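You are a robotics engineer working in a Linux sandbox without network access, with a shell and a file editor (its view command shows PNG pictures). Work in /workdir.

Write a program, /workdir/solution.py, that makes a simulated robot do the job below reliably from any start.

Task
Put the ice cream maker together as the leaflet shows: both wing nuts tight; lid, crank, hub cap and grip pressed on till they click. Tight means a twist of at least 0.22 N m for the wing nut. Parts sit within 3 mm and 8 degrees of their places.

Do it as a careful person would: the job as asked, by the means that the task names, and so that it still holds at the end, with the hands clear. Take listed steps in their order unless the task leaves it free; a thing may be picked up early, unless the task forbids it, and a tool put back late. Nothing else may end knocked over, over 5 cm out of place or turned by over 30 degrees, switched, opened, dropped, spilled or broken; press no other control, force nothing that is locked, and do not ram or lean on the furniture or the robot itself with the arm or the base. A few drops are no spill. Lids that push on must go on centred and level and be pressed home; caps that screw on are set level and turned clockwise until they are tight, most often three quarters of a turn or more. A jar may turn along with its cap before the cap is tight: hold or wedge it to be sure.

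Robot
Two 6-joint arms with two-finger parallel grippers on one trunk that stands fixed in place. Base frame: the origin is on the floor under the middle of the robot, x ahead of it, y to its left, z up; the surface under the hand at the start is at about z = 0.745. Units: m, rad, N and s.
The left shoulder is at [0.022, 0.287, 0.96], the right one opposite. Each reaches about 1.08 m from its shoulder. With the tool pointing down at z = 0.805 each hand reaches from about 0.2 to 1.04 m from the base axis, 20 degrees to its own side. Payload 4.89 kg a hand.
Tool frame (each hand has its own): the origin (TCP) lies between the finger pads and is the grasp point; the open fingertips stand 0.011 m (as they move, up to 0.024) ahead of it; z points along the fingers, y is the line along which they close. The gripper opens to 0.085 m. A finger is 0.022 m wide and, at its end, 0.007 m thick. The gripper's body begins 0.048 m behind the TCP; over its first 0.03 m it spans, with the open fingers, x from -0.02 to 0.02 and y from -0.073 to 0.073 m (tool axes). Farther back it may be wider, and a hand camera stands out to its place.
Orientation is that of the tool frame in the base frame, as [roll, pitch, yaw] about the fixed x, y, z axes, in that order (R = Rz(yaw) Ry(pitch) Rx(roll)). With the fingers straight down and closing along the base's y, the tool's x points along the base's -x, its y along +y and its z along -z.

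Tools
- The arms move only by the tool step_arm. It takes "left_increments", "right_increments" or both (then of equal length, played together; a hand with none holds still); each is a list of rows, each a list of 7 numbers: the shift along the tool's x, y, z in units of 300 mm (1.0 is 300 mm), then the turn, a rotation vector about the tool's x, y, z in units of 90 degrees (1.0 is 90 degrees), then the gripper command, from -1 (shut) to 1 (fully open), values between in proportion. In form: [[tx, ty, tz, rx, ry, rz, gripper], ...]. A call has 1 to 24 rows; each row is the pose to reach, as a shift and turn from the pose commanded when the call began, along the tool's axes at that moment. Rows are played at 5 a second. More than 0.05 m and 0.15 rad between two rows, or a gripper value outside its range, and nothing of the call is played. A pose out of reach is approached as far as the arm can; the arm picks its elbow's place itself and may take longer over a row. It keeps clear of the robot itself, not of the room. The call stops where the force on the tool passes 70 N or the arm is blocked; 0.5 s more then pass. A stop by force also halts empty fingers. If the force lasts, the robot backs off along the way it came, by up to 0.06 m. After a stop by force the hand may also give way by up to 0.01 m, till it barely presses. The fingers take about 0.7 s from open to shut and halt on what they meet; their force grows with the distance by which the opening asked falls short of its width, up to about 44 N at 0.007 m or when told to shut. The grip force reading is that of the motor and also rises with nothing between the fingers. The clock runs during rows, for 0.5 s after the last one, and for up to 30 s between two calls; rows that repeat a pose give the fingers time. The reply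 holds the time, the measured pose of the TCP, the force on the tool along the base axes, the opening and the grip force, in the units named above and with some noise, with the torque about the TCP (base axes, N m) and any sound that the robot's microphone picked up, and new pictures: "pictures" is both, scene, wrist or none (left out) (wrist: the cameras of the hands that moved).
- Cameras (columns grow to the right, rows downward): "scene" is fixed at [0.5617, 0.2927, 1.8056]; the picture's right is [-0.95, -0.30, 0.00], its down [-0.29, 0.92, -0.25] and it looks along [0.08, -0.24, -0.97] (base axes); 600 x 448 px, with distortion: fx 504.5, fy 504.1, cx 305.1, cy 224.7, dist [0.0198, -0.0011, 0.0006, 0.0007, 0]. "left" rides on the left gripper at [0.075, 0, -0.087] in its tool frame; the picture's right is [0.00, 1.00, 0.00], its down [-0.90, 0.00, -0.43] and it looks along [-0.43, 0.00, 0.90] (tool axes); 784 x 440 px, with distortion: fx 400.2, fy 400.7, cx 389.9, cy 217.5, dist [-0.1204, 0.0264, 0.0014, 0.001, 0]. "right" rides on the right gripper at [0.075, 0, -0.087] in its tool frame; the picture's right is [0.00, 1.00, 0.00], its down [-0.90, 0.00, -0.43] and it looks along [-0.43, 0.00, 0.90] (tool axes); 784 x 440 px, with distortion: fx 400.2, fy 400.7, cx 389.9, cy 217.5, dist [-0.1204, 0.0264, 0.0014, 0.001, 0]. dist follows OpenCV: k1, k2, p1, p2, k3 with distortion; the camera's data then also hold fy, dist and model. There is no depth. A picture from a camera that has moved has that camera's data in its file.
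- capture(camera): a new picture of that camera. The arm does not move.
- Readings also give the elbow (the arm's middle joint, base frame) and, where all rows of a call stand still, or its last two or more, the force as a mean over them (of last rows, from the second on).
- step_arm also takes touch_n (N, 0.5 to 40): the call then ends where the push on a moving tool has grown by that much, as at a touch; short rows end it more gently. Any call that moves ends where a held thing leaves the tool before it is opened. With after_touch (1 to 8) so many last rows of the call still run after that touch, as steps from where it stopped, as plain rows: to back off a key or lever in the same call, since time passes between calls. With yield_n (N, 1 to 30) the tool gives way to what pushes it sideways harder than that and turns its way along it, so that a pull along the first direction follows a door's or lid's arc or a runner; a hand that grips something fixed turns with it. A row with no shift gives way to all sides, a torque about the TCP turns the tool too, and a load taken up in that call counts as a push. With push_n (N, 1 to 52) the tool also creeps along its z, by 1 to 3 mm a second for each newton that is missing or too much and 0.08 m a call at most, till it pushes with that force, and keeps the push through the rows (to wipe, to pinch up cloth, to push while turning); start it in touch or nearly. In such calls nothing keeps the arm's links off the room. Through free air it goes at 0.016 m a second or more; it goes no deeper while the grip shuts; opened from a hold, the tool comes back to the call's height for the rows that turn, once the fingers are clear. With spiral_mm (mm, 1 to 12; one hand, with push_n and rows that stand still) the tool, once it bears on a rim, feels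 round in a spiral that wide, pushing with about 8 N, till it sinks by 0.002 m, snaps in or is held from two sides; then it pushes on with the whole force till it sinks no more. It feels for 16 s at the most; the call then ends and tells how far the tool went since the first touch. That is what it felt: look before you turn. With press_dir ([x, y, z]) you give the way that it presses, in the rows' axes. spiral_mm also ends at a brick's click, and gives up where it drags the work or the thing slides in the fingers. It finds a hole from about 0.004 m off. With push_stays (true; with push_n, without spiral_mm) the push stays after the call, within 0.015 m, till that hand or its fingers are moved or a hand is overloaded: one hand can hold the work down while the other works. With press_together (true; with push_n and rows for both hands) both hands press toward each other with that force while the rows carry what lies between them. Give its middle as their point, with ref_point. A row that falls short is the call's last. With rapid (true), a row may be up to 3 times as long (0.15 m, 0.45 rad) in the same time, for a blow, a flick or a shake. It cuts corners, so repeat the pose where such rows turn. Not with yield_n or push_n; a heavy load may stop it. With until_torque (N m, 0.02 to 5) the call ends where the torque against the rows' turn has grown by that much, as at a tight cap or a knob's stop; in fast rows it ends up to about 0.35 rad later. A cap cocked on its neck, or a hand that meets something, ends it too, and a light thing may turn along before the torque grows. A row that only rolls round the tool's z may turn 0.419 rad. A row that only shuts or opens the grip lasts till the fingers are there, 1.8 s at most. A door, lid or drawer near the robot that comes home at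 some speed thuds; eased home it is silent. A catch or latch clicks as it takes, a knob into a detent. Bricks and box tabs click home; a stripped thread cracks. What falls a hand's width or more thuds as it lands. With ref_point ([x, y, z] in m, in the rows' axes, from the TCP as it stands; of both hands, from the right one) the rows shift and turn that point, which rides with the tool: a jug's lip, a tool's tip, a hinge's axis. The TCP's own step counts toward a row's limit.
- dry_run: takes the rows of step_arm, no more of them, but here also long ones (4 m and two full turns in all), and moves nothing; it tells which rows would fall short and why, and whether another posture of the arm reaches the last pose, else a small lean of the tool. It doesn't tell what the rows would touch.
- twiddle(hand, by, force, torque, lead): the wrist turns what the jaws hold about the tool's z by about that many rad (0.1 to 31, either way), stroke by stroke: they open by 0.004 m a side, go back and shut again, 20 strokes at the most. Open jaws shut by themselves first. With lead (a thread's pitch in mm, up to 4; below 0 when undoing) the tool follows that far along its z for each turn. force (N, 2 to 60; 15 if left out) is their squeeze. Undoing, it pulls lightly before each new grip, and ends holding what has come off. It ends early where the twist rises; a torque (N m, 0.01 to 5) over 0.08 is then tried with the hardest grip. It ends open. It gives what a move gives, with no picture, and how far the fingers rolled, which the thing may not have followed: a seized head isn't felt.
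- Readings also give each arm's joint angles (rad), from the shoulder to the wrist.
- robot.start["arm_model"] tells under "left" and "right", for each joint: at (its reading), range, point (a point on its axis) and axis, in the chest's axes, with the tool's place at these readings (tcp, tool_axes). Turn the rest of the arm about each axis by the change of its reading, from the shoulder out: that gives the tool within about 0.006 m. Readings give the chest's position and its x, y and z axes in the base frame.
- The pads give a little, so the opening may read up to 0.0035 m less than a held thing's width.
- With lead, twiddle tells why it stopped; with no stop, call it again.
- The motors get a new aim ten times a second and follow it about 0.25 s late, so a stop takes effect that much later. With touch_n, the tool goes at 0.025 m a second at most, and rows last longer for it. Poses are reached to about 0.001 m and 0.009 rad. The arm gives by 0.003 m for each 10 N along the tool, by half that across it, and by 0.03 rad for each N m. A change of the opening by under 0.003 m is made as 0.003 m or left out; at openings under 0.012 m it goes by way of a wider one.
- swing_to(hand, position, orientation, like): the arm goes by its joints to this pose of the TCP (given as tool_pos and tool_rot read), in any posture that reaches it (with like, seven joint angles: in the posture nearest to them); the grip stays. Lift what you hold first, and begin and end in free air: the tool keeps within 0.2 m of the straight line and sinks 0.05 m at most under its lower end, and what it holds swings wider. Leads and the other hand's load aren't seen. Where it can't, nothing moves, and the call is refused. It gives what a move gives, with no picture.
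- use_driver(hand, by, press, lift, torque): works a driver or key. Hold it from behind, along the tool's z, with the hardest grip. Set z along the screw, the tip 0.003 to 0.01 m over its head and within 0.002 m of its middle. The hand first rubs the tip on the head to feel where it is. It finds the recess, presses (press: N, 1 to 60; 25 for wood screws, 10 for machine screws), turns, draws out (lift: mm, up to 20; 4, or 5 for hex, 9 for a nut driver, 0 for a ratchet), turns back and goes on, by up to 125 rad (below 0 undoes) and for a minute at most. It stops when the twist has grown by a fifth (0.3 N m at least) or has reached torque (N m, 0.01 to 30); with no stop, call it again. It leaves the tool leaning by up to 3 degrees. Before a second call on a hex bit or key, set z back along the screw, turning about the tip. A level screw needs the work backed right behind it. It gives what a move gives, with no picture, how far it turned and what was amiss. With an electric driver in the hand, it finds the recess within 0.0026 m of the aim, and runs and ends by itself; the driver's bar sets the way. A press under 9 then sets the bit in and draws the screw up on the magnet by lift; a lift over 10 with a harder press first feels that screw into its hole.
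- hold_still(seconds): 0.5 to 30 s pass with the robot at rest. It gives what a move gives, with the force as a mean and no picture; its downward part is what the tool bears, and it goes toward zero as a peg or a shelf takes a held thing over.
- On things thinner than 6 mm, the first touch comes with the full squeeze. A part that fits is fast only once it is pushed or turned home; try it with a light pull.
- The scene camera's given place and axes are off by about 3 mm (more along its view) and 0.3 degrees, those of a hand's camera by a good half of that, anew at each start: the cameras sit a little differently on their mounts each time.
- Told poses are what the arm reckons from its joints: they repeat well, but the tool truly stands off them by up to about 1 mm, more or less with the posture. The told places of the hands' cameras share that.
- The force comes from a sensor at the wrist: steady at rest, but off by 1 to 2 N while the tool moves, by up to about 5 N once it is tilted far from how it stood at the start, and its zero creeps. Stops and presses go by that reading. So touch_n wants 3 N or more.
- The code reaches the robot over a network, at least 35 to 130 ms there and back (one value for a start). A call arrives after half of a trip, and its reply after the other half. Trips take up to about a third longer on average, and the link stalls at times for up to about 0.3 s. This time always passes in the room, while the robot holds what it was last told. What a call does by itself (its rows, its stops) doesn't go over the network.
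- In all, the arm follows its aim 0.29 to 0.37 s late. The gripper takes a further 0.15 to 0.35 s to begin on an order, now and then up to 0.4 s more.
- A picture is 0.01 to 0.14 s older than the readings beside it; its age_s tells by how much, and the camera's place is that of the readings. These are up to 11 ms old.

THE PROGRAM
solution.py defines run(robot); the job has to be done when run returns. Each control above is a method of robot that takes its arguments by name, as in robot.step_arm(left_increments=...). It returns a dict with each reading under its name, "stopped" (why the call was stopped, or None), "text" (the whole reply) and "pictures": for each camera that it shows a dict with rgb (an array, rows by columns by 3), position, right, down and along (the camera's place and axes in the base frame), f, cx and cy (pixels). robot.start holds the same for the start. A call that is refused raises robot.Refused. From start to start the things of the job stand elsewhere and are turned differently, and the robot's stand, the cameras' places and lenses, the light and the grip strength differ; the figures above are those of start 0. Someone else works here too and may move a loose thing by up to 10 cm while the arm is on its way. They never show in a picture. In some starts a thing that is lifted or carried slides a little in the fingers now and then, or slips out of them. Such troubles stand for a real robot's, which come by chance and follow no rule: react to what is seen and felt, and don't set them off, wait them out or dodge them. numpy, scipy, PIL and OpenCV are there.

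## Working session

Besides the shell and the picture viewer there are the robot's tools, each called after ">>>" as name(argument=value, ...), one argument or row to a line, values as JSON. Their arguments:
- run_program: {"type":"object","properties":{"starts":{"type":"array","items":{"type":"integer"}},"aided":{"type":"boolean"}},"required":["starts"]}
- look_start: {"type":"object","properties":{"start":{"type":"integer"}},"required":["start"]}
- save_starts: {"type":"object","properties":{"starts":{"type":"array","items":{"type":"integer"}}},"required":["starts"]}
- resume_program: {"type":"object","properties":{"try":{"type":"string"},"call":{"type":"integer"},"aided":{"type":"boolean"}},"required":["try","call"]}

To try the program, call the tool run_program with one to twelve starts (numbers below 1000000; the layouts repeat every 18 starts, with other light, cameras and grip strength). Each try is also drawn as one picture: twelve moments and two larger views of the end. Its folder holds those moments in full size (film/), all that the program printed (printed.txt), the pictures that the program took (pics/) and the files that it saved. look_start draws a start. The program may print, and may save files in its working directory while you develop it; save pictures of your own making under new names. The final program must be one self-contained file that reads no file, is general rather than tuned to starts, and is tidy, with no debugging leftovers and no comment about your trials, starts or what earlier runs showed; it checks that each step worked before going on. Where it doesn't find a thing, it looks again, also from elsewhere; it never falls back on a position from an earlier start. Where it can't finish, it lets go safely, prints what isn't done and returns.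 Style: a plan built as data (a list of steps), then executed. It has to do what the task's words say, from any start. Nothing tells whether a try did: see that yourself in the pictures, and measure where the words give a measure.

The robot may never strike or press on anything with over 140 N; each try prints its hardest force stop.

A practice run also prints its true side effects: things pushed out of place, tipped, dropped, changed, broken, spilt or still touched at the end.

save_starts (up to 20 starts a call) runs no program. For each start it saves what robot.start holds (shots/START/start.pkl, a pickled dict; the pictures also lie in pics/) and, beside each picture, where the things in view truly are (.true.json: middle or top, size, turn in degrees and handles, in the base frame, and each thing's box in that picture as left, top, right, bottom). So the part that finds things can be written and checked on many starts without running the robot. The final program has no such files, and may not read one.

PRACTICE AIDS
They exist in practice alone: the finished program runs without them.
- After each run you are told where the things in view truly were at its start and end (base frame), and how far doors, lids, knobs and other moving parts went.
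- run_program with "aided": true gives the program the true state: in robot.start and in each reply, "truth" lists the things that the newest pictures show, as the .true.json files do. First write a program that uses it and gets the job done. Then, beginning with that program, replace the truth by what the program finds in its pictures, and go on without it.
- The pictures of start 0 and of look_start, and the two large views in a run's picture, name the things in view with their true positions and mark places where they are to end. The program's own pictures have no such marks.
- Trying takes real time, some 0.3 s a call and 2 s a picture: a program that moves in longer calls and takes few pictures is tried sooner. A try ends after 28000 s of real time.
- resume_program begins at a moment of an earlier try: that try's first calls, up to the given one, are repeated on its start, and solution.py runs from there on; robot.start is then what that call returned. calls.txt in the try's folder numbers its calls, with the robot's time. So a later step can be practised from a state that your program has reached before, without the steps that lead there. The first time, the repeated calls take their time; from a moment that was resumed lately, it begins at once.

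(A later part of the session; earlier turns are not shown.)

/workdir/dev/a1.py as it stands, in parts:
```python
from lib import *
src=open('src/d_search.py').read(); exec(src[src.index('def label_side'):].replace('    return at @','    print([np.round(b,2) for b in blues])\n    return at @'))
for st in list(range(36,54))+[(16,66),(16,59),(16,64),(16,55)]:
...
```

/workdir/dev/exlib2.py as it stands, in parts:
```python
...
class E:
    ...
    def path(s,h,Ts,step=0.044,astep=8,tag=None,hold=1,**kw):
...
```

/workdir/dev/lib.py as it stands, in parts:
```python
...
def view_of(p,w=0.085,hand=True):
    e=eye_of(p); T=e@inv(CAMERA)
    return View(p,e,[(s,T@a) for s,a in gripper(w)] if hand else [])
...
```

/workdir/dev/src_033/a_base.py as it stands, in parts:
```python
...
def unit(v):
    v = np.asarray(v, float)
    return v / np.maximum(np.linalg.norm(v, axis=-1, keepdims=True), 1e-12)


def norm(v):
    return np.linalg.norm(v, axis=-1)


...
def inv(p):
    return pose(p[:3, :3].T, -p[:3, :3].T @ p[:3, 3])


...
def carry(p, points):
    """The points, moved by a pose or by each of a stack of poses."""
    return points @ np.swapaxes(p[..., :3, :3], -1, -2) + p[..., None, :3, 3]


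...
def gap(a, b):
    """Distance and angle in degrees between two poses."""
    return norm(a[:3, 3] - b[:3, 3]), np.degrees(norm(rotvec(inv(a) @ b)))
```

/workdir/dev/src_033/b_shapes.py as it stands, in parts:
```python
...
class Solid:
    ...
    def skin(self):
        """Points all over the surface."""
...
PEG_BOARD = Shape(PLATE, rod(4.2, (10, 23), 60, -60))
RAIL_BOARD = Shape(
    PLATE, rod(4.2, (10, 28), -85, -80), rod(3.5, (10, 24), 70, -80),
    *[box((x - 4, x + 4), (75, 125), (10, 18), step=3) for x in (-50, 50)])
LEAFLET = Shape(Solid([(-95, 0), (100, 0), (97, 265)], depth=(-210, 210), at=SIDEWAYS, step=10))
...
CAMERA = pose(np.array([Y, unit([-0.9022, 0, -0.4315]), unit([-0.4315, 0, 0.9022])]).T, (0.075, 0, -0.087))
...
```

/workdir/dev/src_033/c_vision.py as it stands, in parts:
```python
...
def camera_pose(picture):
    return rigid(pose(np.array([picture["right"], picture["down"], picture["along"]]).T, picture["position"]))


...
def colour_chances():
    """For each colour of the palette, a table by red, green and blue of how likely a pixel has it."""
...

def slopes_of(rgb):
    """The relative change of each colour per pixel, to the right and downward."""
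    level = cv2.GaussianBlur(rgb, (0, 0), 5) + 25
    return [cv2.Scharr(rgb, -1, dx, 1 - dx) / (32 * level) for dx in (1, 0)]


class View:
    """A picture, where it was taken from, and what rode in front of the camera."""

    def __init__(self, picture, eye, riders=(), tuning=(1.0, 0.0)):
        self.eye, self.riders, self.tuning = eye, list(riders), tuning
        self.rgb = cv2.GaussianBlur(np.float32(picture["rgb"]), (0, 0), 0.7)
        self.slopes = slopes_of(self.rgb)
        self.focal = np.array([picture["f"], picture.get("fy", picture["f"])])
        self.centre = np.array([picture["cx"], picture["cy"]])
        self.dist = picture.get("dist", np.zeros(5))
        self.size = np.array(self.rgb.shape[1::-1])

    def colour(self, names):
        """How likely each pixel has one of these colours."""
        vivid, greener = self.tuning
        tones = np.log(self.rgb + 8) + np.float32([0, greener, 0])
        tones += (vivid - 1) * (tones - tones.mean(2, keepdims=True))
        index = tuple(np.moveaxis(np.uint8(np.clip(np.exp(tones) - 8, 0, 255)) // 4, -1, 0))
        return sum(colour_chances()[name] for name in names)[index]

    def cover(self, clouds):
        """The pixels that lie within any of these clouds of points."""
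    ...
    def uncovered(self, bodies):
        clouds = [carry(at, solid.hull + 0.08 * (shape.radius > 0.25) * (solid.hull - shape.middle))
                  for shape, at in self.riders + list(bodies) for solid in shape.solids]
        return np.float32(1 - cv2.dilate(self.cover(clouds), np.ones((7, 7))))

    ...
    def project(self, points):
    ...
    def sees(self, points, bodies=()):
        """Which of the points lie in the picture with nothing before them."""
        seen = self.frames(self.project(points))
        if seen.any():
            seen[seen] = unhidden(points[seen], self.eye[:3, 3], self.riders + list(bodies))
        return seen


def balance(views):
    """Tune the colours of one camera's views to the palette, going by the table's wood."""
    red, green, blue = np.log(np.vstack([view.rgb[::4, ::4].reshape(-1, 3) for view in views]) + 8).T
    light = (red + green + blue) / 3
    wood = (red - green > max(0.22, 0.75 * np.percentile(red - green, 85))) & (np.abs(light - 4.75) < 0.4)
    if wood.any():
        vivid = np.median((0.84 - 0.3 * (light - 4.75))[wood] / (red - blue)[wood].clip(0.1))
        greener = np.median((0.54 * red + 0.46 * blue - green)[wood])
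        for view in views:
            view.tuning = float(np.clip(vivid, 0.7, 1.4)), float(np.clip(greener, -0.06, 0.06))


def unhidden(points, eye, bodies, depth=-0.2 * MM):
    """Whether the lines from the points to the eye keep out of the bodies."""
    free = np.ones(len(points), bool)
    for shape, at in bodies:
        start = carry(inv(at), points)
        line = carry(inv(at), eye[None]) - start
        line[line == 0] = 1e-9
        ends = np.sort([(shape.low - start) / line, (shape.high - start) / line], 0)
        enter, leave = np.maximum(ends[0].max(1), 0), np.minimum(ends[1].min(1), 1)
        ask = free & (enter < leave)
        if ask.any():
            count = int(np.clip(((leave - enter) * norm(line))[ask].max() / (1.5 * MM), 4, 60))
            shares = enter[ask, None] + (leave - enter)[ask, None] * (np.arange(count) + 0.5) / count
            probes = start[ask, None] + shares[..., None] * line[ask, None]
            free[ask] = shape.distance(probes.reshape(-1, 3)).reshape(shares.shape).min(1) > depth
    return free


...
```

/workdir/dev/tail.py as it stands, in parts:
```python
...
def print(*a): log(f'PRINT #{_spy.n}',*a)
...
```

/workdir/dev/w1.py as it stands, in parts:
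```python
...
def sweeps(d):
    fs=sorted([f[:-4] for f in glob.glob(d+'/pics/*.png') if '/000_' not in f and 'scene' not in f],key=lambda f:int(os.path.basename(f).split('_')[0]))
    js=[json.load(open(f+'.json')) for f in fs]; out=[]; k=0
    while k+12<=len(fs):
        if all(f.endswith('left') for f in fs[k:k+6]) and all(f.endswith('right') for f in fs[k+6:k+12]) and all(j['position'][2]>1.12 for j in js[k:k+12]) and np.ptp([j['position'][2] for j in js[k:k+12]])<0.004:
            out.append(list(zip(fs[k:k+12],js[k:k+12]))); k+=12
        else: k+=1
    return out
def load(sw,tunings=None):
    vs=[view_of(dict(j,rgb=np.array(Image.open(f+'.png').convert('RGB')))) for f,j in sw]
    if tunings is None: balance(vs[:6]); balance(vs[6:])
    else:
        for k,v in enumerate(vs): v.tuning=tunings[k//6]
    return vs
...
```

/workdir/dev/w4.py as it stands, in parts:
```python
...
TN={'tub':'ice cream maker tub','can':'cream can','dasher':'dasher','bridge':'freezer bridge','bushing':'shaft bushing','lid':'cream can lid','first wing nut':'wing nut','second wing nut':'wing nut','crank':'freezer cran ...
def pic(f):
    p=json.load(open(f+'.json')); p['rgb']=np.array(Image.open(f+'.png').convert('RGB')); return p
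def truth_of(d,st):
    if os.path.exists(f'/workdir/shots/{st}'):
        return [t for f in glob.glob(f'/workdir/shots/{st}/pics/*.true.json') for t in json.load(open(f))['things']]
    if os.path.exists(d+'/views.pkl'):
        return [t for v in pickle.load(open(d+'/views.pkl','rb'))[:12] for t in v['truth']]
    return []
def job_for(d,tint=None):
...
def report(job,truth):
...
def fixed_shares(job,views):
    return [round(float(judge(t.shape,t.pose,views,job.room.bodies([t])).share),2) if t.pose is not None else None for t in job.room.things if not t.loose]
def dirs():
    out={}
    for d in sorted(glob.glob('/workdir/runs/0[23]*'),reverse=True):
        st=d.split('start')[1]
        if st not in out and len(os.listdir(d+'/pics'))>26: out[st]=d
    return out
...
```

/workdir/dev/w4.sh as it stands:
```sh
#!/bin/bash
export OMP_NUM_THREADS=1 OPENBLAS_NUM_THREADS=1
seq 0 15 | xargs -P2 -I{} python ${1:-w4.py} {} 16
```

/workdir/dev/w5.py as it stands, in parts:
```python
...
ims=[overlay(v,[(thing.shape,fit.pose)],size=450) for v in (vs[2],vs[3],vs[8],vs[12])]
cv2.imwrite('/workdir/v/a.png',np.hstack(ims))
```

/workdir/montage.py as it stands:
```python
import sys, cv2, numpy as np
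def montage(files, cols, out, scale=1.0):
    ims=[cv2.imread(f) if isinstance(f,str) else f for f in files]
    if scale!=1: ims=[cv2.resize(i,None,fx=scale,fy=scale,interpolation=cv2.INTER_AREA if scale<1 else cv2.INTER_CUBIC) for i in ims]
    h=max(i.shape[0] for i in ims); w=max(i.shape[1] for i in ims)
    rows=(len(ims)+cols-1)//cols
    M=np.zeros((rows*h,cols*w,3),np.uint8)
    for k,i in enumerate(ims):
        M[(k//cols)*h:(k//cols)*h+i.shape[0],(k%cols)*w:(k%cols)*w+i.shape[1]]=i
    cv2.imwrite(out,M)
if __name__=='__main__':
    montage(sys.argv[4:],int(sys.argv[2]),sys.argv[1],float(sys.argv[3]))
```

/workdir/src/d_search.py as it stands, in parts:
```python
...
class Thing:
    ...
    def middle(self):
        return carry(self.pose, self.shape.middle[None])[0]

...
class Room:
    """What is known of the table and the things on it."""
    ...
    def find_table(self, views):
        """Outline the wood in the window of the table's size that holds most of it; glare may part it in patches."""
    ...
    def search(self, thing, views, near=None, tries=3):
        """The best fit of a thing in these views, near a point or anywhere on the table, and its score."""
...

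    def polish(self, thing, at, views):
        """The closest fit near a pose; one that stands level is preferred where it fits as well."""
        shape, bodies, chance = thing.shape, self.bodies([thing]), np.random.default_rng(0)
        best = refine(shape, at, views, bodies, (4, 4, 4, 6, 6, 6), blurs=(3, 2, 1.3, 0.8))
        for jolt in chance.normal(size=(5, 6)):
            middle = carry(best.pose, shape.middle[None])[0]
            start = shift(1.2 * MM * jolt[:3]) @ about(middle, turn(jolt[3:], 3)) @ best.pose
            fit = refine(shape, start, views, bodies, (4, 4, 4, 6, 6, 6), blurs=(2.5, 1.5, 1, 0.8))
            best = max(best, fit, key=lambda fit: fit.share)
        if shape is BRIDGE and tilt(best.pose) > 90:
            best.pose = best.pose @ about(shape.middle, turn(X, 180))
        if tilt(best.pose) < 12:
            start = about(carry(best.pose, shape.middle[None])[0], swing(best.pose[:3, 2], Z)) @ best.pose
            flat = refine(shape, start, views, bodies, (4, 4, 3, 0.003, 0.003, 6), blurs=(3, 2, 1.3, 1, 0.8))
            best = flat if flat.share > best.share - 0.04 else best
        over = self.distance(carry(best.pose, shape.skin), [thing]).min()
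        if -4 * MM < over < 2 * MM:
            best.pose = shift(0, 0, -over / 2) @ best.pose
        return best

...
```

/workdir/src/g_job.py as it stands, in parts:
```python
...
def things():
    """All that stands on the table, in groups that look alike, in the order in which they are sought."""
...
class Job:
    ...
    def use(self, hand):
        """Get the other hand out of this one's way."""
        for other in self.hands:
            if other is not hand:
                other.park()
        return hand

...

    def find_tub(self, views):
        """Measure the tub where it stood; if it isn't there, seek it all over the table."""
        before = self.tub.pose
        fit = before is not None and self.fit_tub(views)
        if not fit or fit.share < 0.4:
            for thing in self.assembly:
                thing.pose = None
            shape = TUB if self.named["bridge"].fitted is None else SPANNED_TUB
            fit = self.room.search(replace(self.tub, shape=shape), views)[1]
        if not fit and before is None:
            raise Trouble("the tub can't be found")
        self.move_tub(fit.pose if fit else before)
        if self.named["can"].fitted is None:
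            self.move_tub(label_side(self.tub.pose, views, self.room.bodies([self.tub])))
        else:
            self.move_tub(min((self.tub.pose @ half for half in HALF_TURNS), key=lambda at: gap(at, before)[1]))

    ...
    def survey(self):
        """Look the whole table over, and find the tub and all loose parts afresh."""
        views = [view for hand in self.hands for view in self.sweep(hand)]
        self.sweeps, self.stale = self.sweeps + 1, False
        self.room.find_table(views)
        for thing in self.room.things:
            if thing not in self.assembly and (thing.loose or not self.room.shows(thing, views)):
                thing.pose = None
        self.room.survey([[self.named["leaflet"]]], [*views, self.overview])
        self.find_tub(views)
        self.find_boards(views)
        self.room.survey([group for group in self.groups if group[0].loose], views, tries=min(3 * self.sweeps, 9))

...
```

View /workdir/v/b.png

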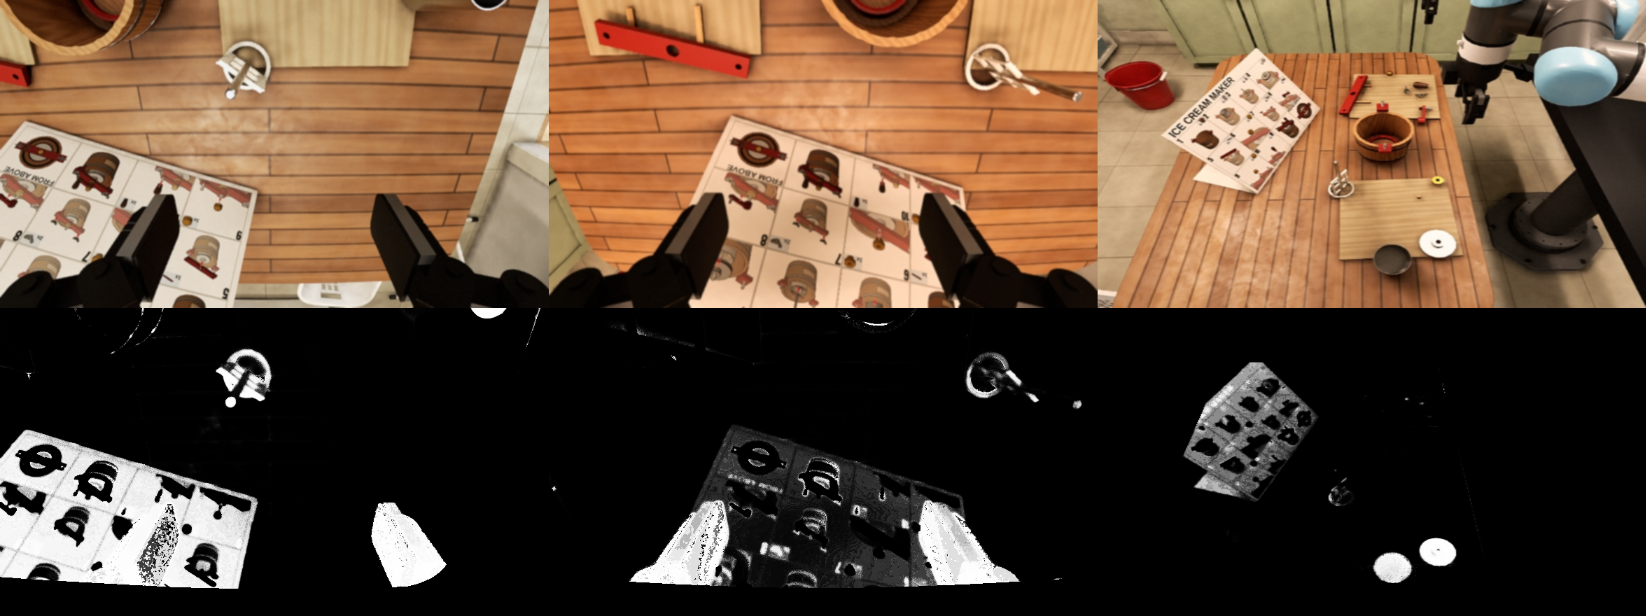

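```bash
cd /workdir/dev && cat > w6.py <<'EOF'
"""the leaflet alone, with several colour sets and added casts"""
from w4 import *
from w1 import load
import gc
SETS=[("steel",),("steel","red"),("steel","board"),("steel","red","board")]
def cast(rgb,warm,gain):
    return np.uint8(np.clip(np.float32(rgb)*gain*np.float32([1+warm,1,1-warm]),0,255))
k,n=int(sys.argv[1]),int(sys.argv[2])
for i,(st,d) in list(enumerate(dirs().items()))[k::n]:
    sws=sweeps(d)
    if not sws: continue
    line=[]
    for warm,gain in [(0,1),[(0.06,0.9),(-0.06,1.15)][i%2]]:
        vs=[view_of(dict(j,rgb=cast(np.array(Image.open(f+'.png').convert('RGB')),warm,gain))) for f,j in sws[0]]
        balance(vs[:6]); balance(vs[6:]); p=pic(d+'/pics/000_scene'); p['rgb']=cast(p['rgb'],warm,gain); sc=View(p,camera_pose(p)); balance([sc])
        room=Room([]); room.find_table(vs); out=[]
        for cs in SETS:
            fit=room.search(Thing('leaflet',LEAFLET,cs,2),[*vs,sc])[1]
            out.append((fit.share,fit.pose) if fit else (0,None))
        best=max(out,key=lambda o:o[0])
        line.append(f"{warm:+.2f} {ConvexHull(room.top[:,:2]).volume:.2f} "+' '.join(f"{s:.2f}"+('!' if at is None or gap(at,best[1])[0]>0.025 or gap(at,best[1])[1]>6 else ' ') for s,at in out))
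    print(f'{st:>5}',*line,sep=' | ',flush=True); gc.collect()
EOF
export OMP_NUM_THREADS=1 OPENBLAS_NUM_THREADS=1; time python w6.py 33 200; python - <<'EOF'
from w4 import *
print(list(dirs()).index('129'))
EOF
./w4.sh w6.py > /tmp/o2 2>&1; echo done
```

```text
  130 | +0.00 0.92 0.59  0.59  0.59  0.59  | -0.06 0.91 0.58  0.58  0.58  0.58 
34
done
real	0m14.733s
user	0m14.403s
sys	0m0.331s
```

```bash
wc -l /tmp/o2; echo flagged; grep '!' /tmp/o2; echo low; awk '{m=1; for(i=5;i<=NF;i++){v=$i+0; if($i ~ /^0\.[0-9]+!?$/ && v<0.36) m=0}; if(!m && $0 !~ /!/) print}' /tmp/o2; echo; awk '{print $4; print $11}' /tmp/o2 | sort | uniq -c
```

```text
76 /tmp/o2
flagged
 2026 | +0.00 0.91 0.41  0.51  0.51  0.51  | +0.06 0.92 0.00! 0.00! 0.51  0.51 
 2024 | +0.00 0.91 0.54  0.54  0.22! 0.54  | -0.06 0.86 0.48  0.48  0.48  0.26!
  129 | +0.00 0.93 0.47  0.00! 0.45  0.47  | +0.06 0.94 0.00! 0.00! 0.47  0.42 
  128 | +0.00 0.91 0.53  0.53  0.53  0.39! | -0.06 0.92 0.52  0.52  0.52  0.52 
   92 | +0.00 0.92 0.50  0.50  0.50  0.50  | +0.06 0.91 0.00! 0.50  0.50  0.50 
 2020 | +0.00 0.90 0.62  0.62  0.62  0.62  | -0.06 0.92 0.62  0.62  0.36! 0.62 
  144 | +0.00 0.92 0.47  0.47  0.47  0.47  | +0.06 0.93 0.00! 0.47  0.46  0.47 
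  133 | +0.00 0.92 0.49  0.48  0.49  0.49  | +0.06 0.93 0.48  0.14! 0.49  0.49 
  127 | +0.00 0.91 0.59  0.59  0.59  0.59  | -0.06 0.91 0.59  0.59  0.52! 0.59 
  117 | +0.00 0.92 0.62  0.43  0.62  0.62  | +0.06 0.91 0.00! 0.00! 0.36! 0.62 
   75 | +0.00 0.92 0.56  0.56  0.56  0.56  | +0.06 0.93 0.56  0.56  0.35! 0.56 
 2018 | +0.00 0.90 0.47  0.47  0.47  0.47  | +0.06 0.90 0.00! 0.00! 0.34! 0.46 
   98 | +0.00 0.92 0.59  0.59  0.59  0.59  | -0.06 0.92 0.58  0.58  0.40! 0.40!
  120 | +0.00 0.93 0.59  0.59  0.58  0.59  | +0.06 0.94 0.00! 0.58  0.58  0.58 
 2021 | +0.00 0.92 0.55  0.55  0.55  0.55  | +0.06 0.93 0.00! 0.00! 0.55  0.55 
  157 | +0.00 0.92 0.49  0.49  0.49  0.49  | +0.06 0.93 0.00! 0.00! 0.49  0.49 
   88 | +0.00 0.91 0.55  0.55  0.55  0.55  | -0.06 0.90 0.54  0.54  0.30! 0.54 
   56 | +0.00 0.92 0.49  0.49  0.31! 0.24! | +0.06 0.90 0.00! 0.49  0.31! 0.49 
  135 | +0.00 0.91 0.49  0.49  0.49  0.49  | -0.06 0.91 0.49  0.49  0.40! 0.49 
   86 | +0.00 0.92 0.54  0.54  0.54  0.54  | +0.06 0.93 0.00! 0.00! 0.54  0.54 
  161 | +0.00 0.90 0.56  0.56  0.56  0.56  | +0.06 0.91 0.00! 0.00! 0.56  0.56 
  139 | +0.00 0.93 0.37  0.53  0.53  0.53  | +0.06 0.94 0.00! 0.00! 0.53  0.53 
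  108 | +0.00 0.91 0.55  0.55  0.55  0.55  | +0.06 0.91 0.00! 0.55  0.55  0.55 
   83 | +0.00 0.92 0.54  0.54  0.54  0.54  | +0.06 0.90 0.00! 0.00! 0.54  0.53 
low

      1 0.86
      1 0.87
      1 0.88
      4 0.89
     20 0.90
     40 0.91
     52 0.92
     26 0.93
      5 0.94
      2 0.95
```

```bash
cd /workdir && python - <<'EOF'
p='src/g_job.py'; s=open(p).read()
old='''    def find_tub(self, views):'''
new='''    def find_leaflet(self, views):
        """Find the leaflet, which is to be kept clear of; in warm light its paper looks like pale wood."""
        leaflet = self.named["leaflet"]
        if leaflet.pose is None:
            fits = [self.room.search(replace(leaflet, colours=leaflet.colours + more), [*views, self.overview])[1]
                    for more in ((), ("red", "board"))]
            best = max(filter(None, fits), key=lambda fit: fit.share, default=None)
            leaflet.pose = best.pose if best else None

    def find_tub(self, views):'''
assert s.count(old)==1; s=s.replace(old,new)
old='''        self.room.survey([[self.named["leaflet"]]], [*views, self.overview])
'''
assert old in s; s=s.replace(old,'''        self.find_leaflet(views)
''')
open(p,'w').write(s)
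EOF
cd dev && cat > w7.py <<'EOF'
"""the whole first survey with an added cast"""
from w4 import *
import gc
k,n=int(sys.argv[1]),int(sys.argv[2]); mode=os.environ.get('CAST','1')
for i,(st,d) in list(enumerate(dirs().items()))[k::n]:
    sws=sweeps(d)
    if not sws or len(sys.argv)>3 and st not in sys.argv[3:]: continue
    warm,gain=[(0.05,0.9),(-0.05,1.15),(0.05,1.15),(-0.05,0.8)][i%4] if mode=='1' else (0,1)
    tint=lambda rgb,cam=None: np.uint8(np.clip(np.float32(rgb)*gain*np.float32([1+warm,1,1-warm]),0,255))
    job=job_for(d,tint); p=pic(d+'/pics/000_scene'); p['rgb']=tint(p['rgb']); job.overview=View(p,camera_pose(p)); balance([job.overview])
    job.queue=list(sws[0])
    try: job.survey(); print(st,warm,gain,report(job,truth_of(d,st)),fixed_shares(job,job.got[-12:]),np.round([h.lens.tuning[0] for h in job.hands],2),flush=True)
    except Trouble as t: print(st,warm,gain,['TROUBLE',t],flush=True)
    del job; gc.collect()
EOF
export OMP_NUM_THREADS=1 OPENBLAS_NUM_THREADS=1; CAST=0 python w7.py 0 1 129 2024; ./w4.sh w7.py > /tmp/o3 2>&1; echo done
```

```text
2024 0 1 [] [0.56, 0.55, 0.56, 0.56] [1.3  0.94]
129 0 1 ['second wing nut:154'] [0.56, 0.46, 0.45, 0.52] [1.07 0.82]
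Still running in the background as job /tmp/bash_jobs.1000/934e83e880e8 (pid 1202).
```

```bash
for i in $(seq 56); do [ -f /tmp/bash_jobs.1000/934e83e880e8/rc ] && break; sleep 10; done; wc -l /tmp/o3; grep -v '\[\]' /tmp/o3
```

```text
62 /tmp/o3
2029 -0.05 1.15 ['right board:373', 'dasher:584', 'first wing nut:NONE', 'second wing nut:NONE'] [0.55, 0.46, 0.27, 0.5] [1.27 1.17]
2024 -0.05 0.8 ['left board:404', 'first wing nut:NONE', 'second wing nut:NONE'] [0.56, 0.55, 0.56, 0.26] [1.4  1.19]
129 0.05 1.15 ['second wing nut:152'] [0.55, 0.46, 0.46, 0.52] [0.91 0.71]
155 -0.05 1.15 ['second wing nut:NONE'] [0.47, 0.44, 0.5, 0.47] [1.11 1.03]
72 0.05 1.15 ['dasher:396'] [0.36, 0.56, 0.55, 0.48] [0.89 0.86]
125 0.05 0.9 ['second wing nut:NONE'] [0.61, 0.51, 0.49, 0.57] [0.89 0.94]
122 -0.05 1.15 ['dasher:NONE', 'second wing nut:NONE'] [0.61, 0.57, 0.52, 0.54] [1.07 1.08]
59 -0.05 1.15 ['second wing nut:NONE'] [0.64, 0.6, 0.54, 0.63] [1.14 1.22]
157 0.05 1.15 ['second wing nut:843'] [0.56, 0.48, 0.53, 0.52] [0.8 0.8]
55 -0.05 0.8 ['right board:546', 'lid:594', 'first wing nut:NONE', 'second wing nut:NONE'] [0.7, 0.51, 0.3, 0.49] [1.4 1.4]
```

```bash
cd /workdir/dev && kill -- -$(cat /tmp/bash_jobs.1000/934e83e880e8/pid) 2>/dev/null; cat > w8.py <<'EOF'
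"""colours of wood, boards and paper for each hand camera"""
from w4 import *
rows=[]
def tones(px):
    r,g,b=np.log(px+8).T; return np.array([np.median(r-b),np.median(g-0.54*r-0.46*b),np.median((r+g+b)/3)])
for st,d in dirs().items():
    if not os.path.exists(d+'/views.pkl'): continue
    V=pickle.load(open(d+'/views.pkl','rb')); sws=sweeps(d)
    if not sws or len(V)<14: continue
    P=V[13]['poses']
    if any(P[k] is None for k in('leaflet','right board','left board','tub')): continue
    bodies=[(t.shape,P[t.name]) for g in things() for t in g if P[t.name] is not None]
    for h in(0,1):
        W,B,L=[],[],[]
        for f,j in sws[0][6*h:6*h+6]:
            v=view_of(pic(f)); free=v.uncovered([])>0; unc=v.uncovered(bodies)>0
            W.append(v.rgb[(v.cover([V[13]['top']])>0)&unc][::20])
            m=v.cover([carry(P[k],RAIL_BOARD.hull*0.8) for k in('right board','left board')])>0
            B.append(v.rgb[m&(v.uncovered([b for b in bodies if b[0] not in(RAIL_BOARD,PEG_BOARD)])>0)][::10])
            L.append(v.rgb[(v.cover([carry(P['leaflet'],LEAFLET.hull)])>0)&free][::10])
        W,B,L=map(np.vstack,(W,B,L)); L=L[L[:,2]>np.percentile(L[:,2],55)]
        rows.append(np.r_[int(st),h,tones(W),tones(B),tones(L),V[6*h+5]['tuning'] if 0 else V[13]['tuning']])
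rows=np.array(rows); np.save('/workdir/data/tones.npy',rows)
import matplotlib; matplotlib.use('Agg'); import matplotlib.pyplot as plt
fig,ax=plt.subplots(1,4,figsize=(18,4.6))
ax[0].scatter(rows[:,2],rows[:,8],c=rows[:,4]); ax[0].set(xlabel='wood r-b',ylabel='paper r-b')
ax[1].scatter(rows[:,2],rows[:,5],c=rows[:,4]); ax[1].set(xlabel='wood r-b',ylabel='board r-b')
ax[2].scatter(rows[:,4],rows[:,2]-rows[:,8],c=rows[:,10]); ax[2].set(xlabel='wood light',ylabel='wood-paper r-b')
ax[3].scatter(rows[:,3],rows[:,9],c=rows[:,4]); ax[3].set(xlabel='wood green',ylabel='paper green')
plt.tight_layout(); plt.savefig('/workdir/v/a.png',dpi=80)
EOF
python -c "import matplotlib" 2>&1; time python w8.py 2>&1 | tail -3; python - <<'EOF'
import numpy as np
r=np.load('/workdir/data/tones.npy'); np.set_printoptions(precision=3,suppress=True,linewidth=150)
print(len(r)); print('mean',r[:,2:11].mean(0)); print('sd  ',r[:,2:11].std(0)); print('min ',r[:,2:11].min(0)); print('max ',r[:,2:11].max(0))
for name,c in (('paper rb',8),('board rb',5)):
    A=np.c_[np.ones(len(r)),r[:,2]-r[:,2].mean(),r[:,4]-r[:,4].mean()]; k=np.linalg.lstsq(A,r[:,c],rcond=None)[0]; print(name,k,(r[:,c]-A@k).std())
A=np.c_[np.ones(len(r)),r[:,8],r[:,4]-4.75]; k=np.linalg.lstsq(A,r[:,2],rcond=None)[0]; print('wood from paper, light',k,(r[:,2]-A@k).std())
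EOF
```

```text
Traceback (most recent call last):
  File "<string>", line 1, in <module>
    import matplotlib
ModuleNotFoundError: No module named 'matplotlib'
    import matplotlib; matplotlib.use('Agg'); import matplotlib.pyplot as plt
    ^^^^^^^^^^^^^^^^^
ModuleNotFoundError: No module named 'matplotlib'
116
mean [0.748 0.006 4.884 0.432 0.062 5.206 0.127 0.012 5.439]
sd   [0.078 0.018 0.097 0.075 0.013 0.076 0.051 0.01  0.068]
min  [ 0.519 -0.042  4.66   0.238  0.033  5.023 -0.049 -0.009  5.225]
max  [0.93  0.062 5.112 0.587 0.1   5.397 0.234 0.037 5.555]
paper rb [0.127 0.582 0.018] 0.02556260711027733
board rb [ 0.432  0.877 -0.071] 0.017241961670022333
wood from paper, light [ 0.622  1.172 -0.166] 0.0362801129959794
real	0m22.645s
user	0m21.961s
sys	0m0.808s
```

```bash
cd /workdir/dev && cat > w9.py <<'EOF'
"""labelled pixels for each hand camera"""
from w4 import *
out=[]
for st,d in dirs().items():
    if not os.path.exists(d+'/views.pkl'): continue
    V=pickle.load(open(d+'/views.pkl','rb')); sws=sweeps(d)
    if not sws or len(V)<14: continue
    P=V[13]['poses']; TH={t.name:t for g in things() for t in g}
    if any(P[k] is None for k in('leaflet','right board','left board','tub')): continue
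    truth=[t for v in V[:12] for t in v['truth']]
    good={k for k,t in TH.items() if P[k] is not None and (not t.loose or any(q['name']==TN[k] and norm(carry(P[k],t.shape.middle[None])[0]-q['centre'])<0.005 for q in truth))}
    body={k:(TH[k].shape,P[k]) for k in good}
    for h in(0,1):
        S={}
        for i,(f,j) in enumerate(sws[0][6*h:6*h+6]):
            v=view_of(pic(f)); v.eye=v.eye@inv(CAMERA)@V[6*h+11 if h==0 and 0 else 13]['lens'] if V[13]['side']==('left','right')[h] else v.eye
            S.setdefault('all',[]).append(v.rgb[::4,::4].reshape(-1,3)[::3])
            S.setdefault('table',[]).append(v.rgb[(v.cover([V[13]['top']])>0)&(v.uncovered(list(body.values()))>0)][::60])
            m=v.cover([carry(P[k],RAIL_BOARD.hull*0.8) for k in('right board','left board')])>0
            S.setdefault('board',[]).append(v.rgb[m&(v.uncovered([b for k,b in body.items() if 'board' not in k])>0)][::30])
            L=v.rgb[(v.cover([carry(P['leaflet'],LEAFLET.hull)])>0)&(v.uncovered([])>0)][::20]
            if len(L): S.setdefault('paper',[]).append(L[L[:,2]>np.percentile(L[:,2],55)])
            for k in good:
                if TH[k].loose:
                    sh=TH[k].shape; pts=carry(P[k],sh.skin[::len(sh.skin)//150+1]); pts=pts+0.0006*unit(v.eye[:3,3]-pts)
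                    ok=v.sees(pts,list(body.values())); px=np.int32(v.project(pts[ok])+0.5)
                    S.setdefault(k.split()[-1],[]).append(v.rgb[px[:,1],px[:,0]])
        out.append((st,h,{k:np.vstack(x) for k,x in S.items()}))
pickle.dump(out,open('/workdir/data/pixels.pkl','wb')); print(len(out))
EOF
time python w9.py; cat > w10.py <<'EOF'
from lib import *
D=pickle.load(open('/workdir/data/pixels.pkl','rb')); CH=colour_chances()
WANT={'table':'table','board':'board','paper':'steel','lid':'steel','dasher':'steel','nut':'steel','can':'steel','bushing':'brass','cap':'brass','grip':'walnut','bridge':'red'}
def stats(px):
    red,green,blue=np.log(px+8).T; light=(red+green+blue)/3
    wood=(red-green>max(0.22,0.75*np.percentile(red-green,85)))&(np.abs(light-4.75)<0.4)
    want=(0.84-0.3*(light-4.75))[wood]
    return np.median(want/(red-blue)[wood].clip(0.1)),np.median(want-(red-blue)[wood]),np.median((0.54*red+0.46*blue-green)[wood])
def old(all_):
    v,w,g=stats(all_); v=np.clip(v,.7,1.4); g=np.clip(g,-.06,.06)
    def f(rgb):
        t=np.log(rgb+8)+np.float32([0,g,0]); t+=(v-1)*(t-t.mean(1,keepdims=True)); return np.exp(t)-8
    return f
def gains(fade,extra=0):
    def make(all_):
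        G=np.zeros(3)
        def f(rgb): return rgb*np.exp(G*(1-(rgb.min(1,keepdims=True)/255)**fade if fade else 1))
        for _ in range(3):
            v,w,g=stats(f(all_)); G+=(w+extra)*np.array([.46,0,-.54])+np.array([0,g,0])
        return f
    return make
def run(make,warm,gain):
    res={k:[] for k in WANT}; false=[]
    for st,h,S in D:
        c=lambda p:np.clip(p*gain*np.float32([1+warm,1,1-warm]),0,255); f=make(c(S['all']))
        for k,w in WANT.items():
            if len(S.get(k,[]))>40:
                idx=tuple((np.uint8(np.clip(f(c(S[k])),0,255))//4).T); res[k].append(CH[w][idx].mean())
                if k=='board': false.append(CH['steel'][idx].mean())
    return ' '.join(f"{k[:5]} {np.mean(v)*100:.0f}/{np.min(v)*100:.0f}" for k,v in res.items())+f" | board as steel {np.mean(false)*100:.0f}/{np.max(false)*100:.0f}"
for warm,gain in ((0,1),(0.05,1.1),(-0.05,0.85)):
    print(warm,gain)
    for name,m in (('old',old),('gain',gains(0)),('fade3',gains(3)),('fade6',gains(6)),('f6-.04',gains(6,-0.04))): print(f'  {name:7}',run(m,warm,gain))
EOF
time python w10.py
```

```text
116
0 1
  old     table 84/71 board 87/70 paper 90/56 lid 81/62 dashe 39/18 nut 50/26 can 36/10 bushi 65/31 cap 57/39 grip 55/30 bridg 66/22 | board as steel 1/12
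  gain    table 85/78 board 85/66 paper 82/26 lid 78/49 dashe 33/18 nut 47/20 can 36/10 bushi 64/31 cap 56/41 grip 55/30 bridg 65/21 | board as steel 1/3
  fade3   table 85/78 board 86/74 paper 89/68 lid 79/57 dashe 35/22 nut 47/21 can 36/10 bushi 64/31 cap 56/41 grip 55/30 bridg 65/21 | board as steel 1/3
  fade6   table 85/78 board 85/69 paper 87/48 lid 79/51 dashe 34/20 nut 47/20 can 36/10 bushi 64/31 cap 56/41 grip 55/30 bridg 65/21 | board as steel 1/3
  f6-.04  table 80/72 board 88/78 paper 95/72 lid 84/64 dashe 43/26 nut 54/25 can 38/11 bushi 64/31 cap 55/40 grip 54/28 bridg 65/20 | board as steel 1/6
0.05 1.1
  old     table 85/60 board 84/66 paper 77/29 lid 69/37 dashe 26/11 nut 39/19 can 34/9 bushi 62/30 cap 54/36 grip 49/23 bridg 62/18 | board as steel 1/10
  gain    table 82/56 board 88/68 paper 94/57 lid 80/53 dashe 36/20 nut 48/23 can 36/10 bushi 65/35 cap 57/42 grip 50/24 bridg 66/22 | board as steel 2/30
  fade3   table 83/55 board 88/79 paper 88/58 lid 78/53 dashe 33/20 nut 46/21 can 36/10 bushi 65/35 cap 57/42 grip 50/24 bridg 66/22 | board as steel 1/16
  fade6   table 82/55 board 88/73 paper 92/57 lid 79/53 dashe 35/20 nut 47/22 can 36/10 bushi 65/35 cap 57/42 grip 50/24 bridg 66/22 | board as steel 2/24
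  f6-.04  table 77/51 board 89/63 paper 97/79 lid 84/66 dashe 44/27 nut 54/27 can 38/11 bushi 65/32 cap 57/41 grip 49/24 bridg 66/22 | board as steel 4/35
-0.05 0.85
  old     table 77/32 board 87/53 paper 99/82 lid 87/70 dashe 59/30 nut 61/36 can 40/11 bushi 68/34 cap 60/42 grip 59/37 bridg 70/24 | board as steel 5/45
  gain    table 86/78 board 81/54 paper 61/13 lid 76/45 dashe 30/14 nut 46/18 can 36/10 bushi 62/27 cap 54/37 grip 62/36 bridg 63/21 | board as steel 1/2
  fade3   table 85/77 board 83/64 paper 89/63 lid 80/57 dashe 37/23 nut 48/21 can 36/10 bushi 62/27 cap 54/37 grip 62/36 bridg 63/21 | board as steel 1/3
  fade6   table 86/78 board 81/56 paper 75/28 lid 78/47 dashe 32/18 nut 47/19 can 36/10 bushi 62/27 cap 54/37 grip 62/36 bridg 63/21 | board as steel 1/3
  f6-.04  table 80/72 board 83/61 paper 88/52 lid 83/62 dashe 43/26 nut 54/24 can 39/11 bushi 61/25 cap 53/37 grip 60/33 bridg 63/21 | board as steel 1/4
real	0m34.423s
user	0m33.799s
sys	0m0.804s

real	0m16.217s
user	0m16.323s
sys	0m0.096s
```

```bash
cd /workdir && python - <<'EOF'
p='src/c_vision.py'; s=open(p).read()
old=s[s.index("        vivid, greener = self.tuning\n"):s.index("        return sum(colour_chances()[name] for name in names)[index]")]
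s=s.replace(old,"        index = tuple(np.moveaxis(np.uint8(tuned(self.rgb, self.tuning)) // 4, -1, 0))\n")
s=s.replace("riders=(), tuning=(1.0, 0.0)):","riders=(), tuning=(0, 0, 0)):")
s=s.replace('''def slopes_of(rgb):''','''def tuned(rgb, tuning):
    """Colours with red, green and blue each raised by a share; white that is burnt out stays white."""
    return np.clip(rgb * np.exp(np.float32(tuning) * (1 - (rgb.min(-1, keepdims=True) / 255) ** 3)), 0, 255)


def slopes_of(rgb):''')
old=s[s.index("def balance(views):"):s.index("def unhidden(")]
new='''def balance(views):
    """Take the colour cast off one camera's views, going by the table's wood."""
    rgb, tuning = np.vstack([view.rgb[::4, ::4].reshape(-1, 3) for view in views]), np.zeros(3)
    for _ in range(3):
        red, green, blue = np.log(tuned(rgb, tuning) + 8).T
        light = (red + green + blue) / 3
        wood = (red - green > max(0.22, 0.75 * np.percentile(red - green, 85))) & (np.abs(light - 4.75) < 0.4)
        if wood.any():
            warmer = np.median((0.81 - 0.3 * (light - 4.75) - red + blue)[wood])
            greener = np.median((0.54 * red + 0.46 * blue - green)[wood])
            tuning = np.clip(tuning + (0.46 * warmer, greener, -0.54 * warmer), -0.2, 0.2)
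    for view in views:
        view.tuning = tuning


'''
s=s.replace(old,new); open(p,'w').write(s)
EOF
cd dev; sed -i 's/np.round(\[h.lens.tuning\[0\] for h in job.hands\],2)/np.round([h.lens.tuning[0] for h in job.hands],2),round(ConvexHull(job.room.top[:,:2]).volume,2)/' w7.py
export OMP_NUM_THREADS=1 OPENBLAS_NUM_THREADS=1; (CAST=0 python w7.py 0 1 129 2024 157 & python w7.py 0 1 2029 2024 55; wait); (CAST=0 ./w4.sh w7.py > /tmp/o4 2>&1; CAST=1 ./w4.sh w7.py > /tmp/o5 2>&1); echo done
```

```text
2029 -0.05 1.15 ['right board:344', 'dasher:NONE', 'first wing nut:NONE', 'second wing nut:NONE'] [0.54, 0.47, 0.29, 0.5] [0.09 0.07] 0.9
2024 0 1 [] [0.55, 0.55, 0.56, 0.56] [ 0.1  -0.04] 0.91
2024 -0.05 0.8 [] [0.56, 0.55, 0.56, 0.56] [0.19 0.06] 0.92
157 0 1 [] [0.61, 0.48, 0.53, 0.52] [-0.05 -0.04] 0.92
129 0 1 [] [0.56, 0.46, 0.45, 0.52] [ 0.01 -0.12] 0.92
55 -0.05 0.8 [] [0.7, 0.51, 0.69, 0.53] [0.2  0.18] 0.9
Still running in the background as job /tmp/bash_jobs.1000/3e1ee6fa6be1 (pid 1677).
```

```bash
sleep 570; wc -l /tmp/o4; grep -v '\[\]' /tmp/o4
```

```text
44 /tmp/o4
2029 0 1 ['second wing nut:297'] [0.57, 0.47, 0.49, 0.52] [0.07 0.06] 0.92
155 0 1 ['second wing nut:9'] [0.46, 0.43, 0.5, 0.46] [ 0.01 -0.02] 0.9
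```

```bash
sleep 570; wc -l /tmp/o4
```

```text
68 /tmp/o4
```

```bash
sleep 570; wc -l /tmp/o4; grep -v '\[\]' /tmp/o4
```

```text
76 /tmp/o4
2029 0 1 ['second wing nut:297'] [0.57, 0.47, 0.49, 0.52] [0.07 0.06] 0.92
155 0 1 ['second wing nut:9'] [0.46, 0.43, 0.5, 0.46] [ 0.01 -0.02] 0.9
56 0 1 ['second wing nut:10'] [0.66, 0.54, 0.47, 0.48] [ 0.02 -0.04] 0.92
```

```bash
sleep 575; wc -l /tmp/o5
```

```text
37 /tmp/o5
```

```bash
for i in $(seq 57); do [ -f /tmp/bash_jobs.1000/3e1ee6fa6be1/rc ] && break; sleep 10; done; wc -l /tmp/o5; grep -v '\[\]' /tmp/o5; awk -F'[][]' '{split($4,a,","); m=1; for(i in a) if(a[i]+0<0.4) m=0; if(!m) print "low:",$0}' /tmp/o4 /tmp/o5
```

```text
58 /tmp/o5
2029 -0.05 1.15 ['right board:344', 'dasher:NONE', 'first wing nut:NONE', 'second wing nut:NONE'] [0.54, 0.47, 0.29, 0.5] [0.09 0.07] 0.9
122 -0.05 1.15 ['dasher:NONE', 'second wing nut:NONE'] [0.61, 0.57, 0.51, 0.54] [0.01 0.02] 0.92
59 -0.05 1.15 ['second wing nut:NONE'] [0.64, 0.6, 0.54, 0.63] [0.04 0.06] 0.91
low: 109 0 1 [] [0.69, 0.55, 0.38, 0.47] [ 0.02 -0.02] 0.87
low: 2029 -0.05 1.15 ['right board:344', 'dasher:NONE', 'first wing nut:NONE', 'second wing nut:NONE'] [0.54, 0.47, 0.29, 0.5] [0.09 0.07] 0.9
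```

```bash
cd /workdir && ls /tmp/bash_jobs.1000/3e1ee6fa6be1/ && wc -l /tmp/o5 && grep -v '\[\]' /tmp/o5; pgrep -af w7.py; sed -n '/def find_leaflet/,/def locate/p' src/g_job.py
```

```text
pid
rc
stderr
stdout
waiter
76 /tmp/o5
2029 -0.05 1.15 ['right board:344', 'dasher:NONE', 'first wing nut:NONE', 'second wing nut:NONE'] [0.54, 0.47, 0.29, 0.5] [0.09 0.07] 0.9
122 -0.05 1.15 ['dasher:NONE', 'second wing nut:NONE'] [0.61, 0.57, 0.51, 0.54] [0.01 0.02] 0.92
59 -0.05 1.15 ['second wing nut:NONE'] [0.64, 0.6, 0.54, 0.63] [0.04 0.06] 0.91
56 0.05 1.15 ['second wing nut:10'] [0.65, 0.54, 0.47, 0.48] [-0.06 -0.11] 0.92
    def find_leaflet(self, views):
        """Find the leaflet, which is to be kept clear of; in warm light its paper looks like pale wood."""
        leaflet = self.named["leaflet"]
        if leaflet.pose is None:
            fits = [self.room.search(replace(leaflet, colours=leaflet.colours + more), [*views, self.overview])[1]
                    for more in ((), ("red", "board"))]
            best = max(filter(None, fits), key=lambda fit: fit.share, default=None)
            leaflet.pose = best.pose if best else None

    def find_tub(self, views):
        """Measure the tub where it stood; if it isn't there, seek it all over the table."""
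        before = self.tub.pose
        fit = before is not None and self.fit_tub(views)
        if not fit or fit.share < 0.4:
            for thing in self.assembly:
                thing.pose = None
            shape = TUB if self.named["bridge"].fitted is None else SPANNED_TUB
            fit = self.room.search(replace(self.tub, shape=shape), views)[1]
        if not fit and before is None:
            raise Trouble("the tub can't be found")
        self.move_tub(fit.pose if fit else before)
        if self.named["can"].fitted is None:
            self.move_tub(label_side(self.tub.pose, views, self.room.bodies([self.tub])))
        else:
            self.move_tub(min((self.tub.pose @ half for half in HALF_TURNS), key=lambda at: gap(at, before)[1]))

    def find_boards(self, views):
        """Find the two boards; each has its pegs on the same side of it."""
        boards = [self.named["right board"], self.named["left board"]]
        self.room.survey([[board] for board in boards], views)
        found = [board.pose for board in boards]
        if all(at is not None for at in found):
            found.sort(key=lambda at: at[1, 3])
        for board, at in zip(boards, found):
            if at is not None:
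                board.pose = shift(*at[:2, 3], TABLE) @ turn(Z, heading(at[:3, 0]) % 180 - 180)

    def survey(self):
        """Look the whole table over, and find the tub and all loose parts afresh."""
        views = [view for hand in self.hands for view in self.sweep(hand)]
        self.sweeps, self.stale = self.sweeps + 1, False
        self.room.find_table(views)
        for thing in self.room.things:
            if thing not in self.assembly and (thing.loose or not self.room.shows(thing, views)):
                thing.pose = None
        self.find_leaflet(views)
        self.find_tub(views)
        self.find_boards(views)
        self.room.survey([group for group in self.groups if group[0].loose], views, tries=min(3 * self.sweeps, 9))

    def locate(self, thing):
```

```bash
cd /workdir && python - <<'EOF'
p='src/g_job.py'; s=open(p).read()
s=s.replace(s[s.index("    def find_leaflet(self, views):"):s.index("    def find_tub(self, views):")],"")
old="        self.find_leaflet(views)\n"; assert old in s
s=s.replace(old,'        self.room.find_pale(self.named["leaflet"], [*views, self.overview], ("red", "board"))\n')
old="        self.room.survey([[board] for board in boards], views)\n"; assert old in s
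s=s.replace(old,'        for board in boards:\n            self.room.find_pale(board, views, ("steel",))\n')
open(p,'w').write(s)
p='src/d_search.py'; s=open(p).read()
old="    def polish(self, thing, at, views):"
new='''    def find_pale(self, thing, views, more):
        """Find a large, pale thing if its place isn't known; in warm or glaring light it takes on more colours."""
        if thing.pose is None:
            fits = [self.search(replace(thing, colours=thing.colours + extra), views)[1] for extra in ((), more)]
            best = max(filter(None, fits), key=lambda fit: fit.share, default=None)
            thing.pose = best.pose if best else None

'''
assert s.count(old)==1; s=s.replace(old,new+old); open(p,'w').write(s)
EOF
dev/build.sh; awk 'length>120' solution.py; cd dev; export OMP_NUM_THREADS=1 OPENBLAS_NUM_THREADS=1; (CAST=0 python w7.py 0 1 129 2024 157 2016 109 2029 55 & python w7.py 0 1 2029 2024 55 122 59 2016 109; wait)
```

```text
2244 solution.py
2029 0 1 ['second wing nut:297'] [0.57, 0.47, 0.49, 0.52] [0.07 0.06] 0.92
2029 -0.05 1.15 ['dasher:478', 'second wing nut:NONE'] [0.55, 0.47, 0.46, 0.51] [0.09 0.07] 0.9
2024 0 1 [] [0.55, 0.55, 0.56, 0.56] [ 0.1  -0.04] 0.91
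2024 -0.05 0.8 [] [0.56, 0.55, 0.56, 0.56] [0.19 0.06] 0.92
2016 0 1 [] [0.76, 0.58, 0.57, 0.56] [-0.03 -0.04] 0.92
2016 -0.05 1.15 [] [0.75, 0.58, 0.57, 0.56] [-0.   -0.02] 0.92
157 0 1 [] [0.61, 0.48, 0.53, 0.52] [-0.05 -0.04] 0.92
122 -0.05 1.15 ['dasher:NONE', 'second wing nut:NONE'] [0.61, 0.57, 0.51, 0.53] [0.01 0.02] 0.92
129 0 1 [] [0.56, 0.46, 0.45, 0.52] [ 0.01 -0.12] 0.92
109 -0.05 1.15 [] [0.68, 0.55, 0.38, 0.48] [ 0.04 -0.  ] 0.88
109 0 1 [] [0.69, 0.55, 0.38, 0.47] [ 0.02 -0.02] 0.87
59 -0.05 1.15 ['second wing nut:NONE'] [0.64, 0.6, 0.54, 0.63] [0.04 0.06] 0.91
55 0 1 [] [0.7, 0.51, 0.69, 0.53] [0.12 0.09] 0.9
55 -0.05 0.8 [] [0.7, 0.51, 0.69, 0.52] [0.2  0.18] 0.9
```

```bash
cd /workdir/dev && sed -n 1,45p p1.py
```

```text
"""run every step offline from the poses seen earlier, with a stand-in robot"""
from fake import *
NM={'ice cream maker leaflet':'leaflet','ice cream maker tub':'tub','second ice cream maker parts board':'right board','first ice cream maker parts board':'left board','freezer bridge':'bridge','dasher':'dasher','cream can lid':'lid','cream can':'can','freezer crank':'crank','shaft bushing':'bushing','hub cap':'hub cap','crank grip':'grip','wing nut':'first wing nut','wing nut 2':'second wing nut'}
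import types
def F1(at): return types.SimpleNamespace(pose=at,share=1,shares=[1],seen=[1])
def setup(st):
    job=Job(Fake(st)); cache=f'/workdir/data/setup{st}.pkl'
    if not os.path.exists(cache):
        d=dataset(st+18); vs=survey_views(d,False); balance(vs[:6]); balance(vs[6:]); job.room.find_table(vs)
        P=pickle.load(open(f'/workdir/data/poses{st+18}.pkl','rb')); P.update(pickle.load(open(f'/workdir/data/close{st}.pkl','rb')))
        for k,v in P.items(): job.named[NM[k]].pose=v
        for k in ('right board','left board'): job.named[k].pose=true_pose(d['truth'][[a for a,b in NM.items() if b==k][0]])
        t=job.tub; t.pose=label_side(t.pose,vs,job.room.bodies())
        pickle.dump((job.room.top,{k:t.pose for k,t in job.named.items()}),open(cache,'wb'))
    job.room.top,P=pickle.load(open(cache,'rb'))
    for k,v in P.items(): job.named[k].pose=v
    return job
def rig(job,out):
    job.locate=lambda thing:None
    job.gauge=lambda *a,**k:None
    job.fit_tub=lambda v,*a:F1(job.tub.pose); job.sight=lambda *a:None; job.feel_top=lambda *a:None
    job.examine=lambda step,v:F1(job.seat(step))
    def take(hand,thing,hold):
        out.append(f"{hand.side[0]}{thing.name.split()[-1][:3]}({tilt(thing.pose):.0f}>{tilt(hold.goal):.0f} L{180-tilt(thing.pose@inv(hold.at)):.0f}>{180-tilt(hold.goal@inv(hold.at)):.0f} o{hold.opening*1000-hold.pinch.width:.0f} c{hold.cost:.0f})" if hold.cost>6.5 or tilt(thing.pose)>25 and thing.shape is not GRIP else '.')
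        job.robot_width(hold.pinch.width*MM); Job.take(job,hand,thing,hold)
    job.take=take
    def drag(thing):
        p=thing.pose[:3,3]; Job.drag(job,thing); out.append(f'drag{np.round((thing.pose[:3,3]-p)[:2]*1000)}')
    job.drag=drag
    r=job.hands[0].robot
    def rw(w): r.least=w
    job.robot_width=rw
    def regrip(hand,at):
        r.least=0.043; Job.regrip(job,hand,at); r.strokes+=1
    job.regrip=regrip
    def stroke(hand,**k):
        Job.stroke(job,hand,**k); job.tighten(hand); return r.strokes%3==2 and not setattr(r,'strokes',0)
    job.stroke=stroke
    def set_down(hand,goal,hold=None):
        hand.travel(shift(0,0,0.025)@goal@inv(hand.held_at)); hand.slide(goal@inv(hand.held_at)); hand.let_go()
    job.set_down=set_down
if __name__=='__main__':
  import lib
  lib.refine=lambda shape,at,*a,**k: F1(at)
  for st in map(int,sys.argv[1:]):
```

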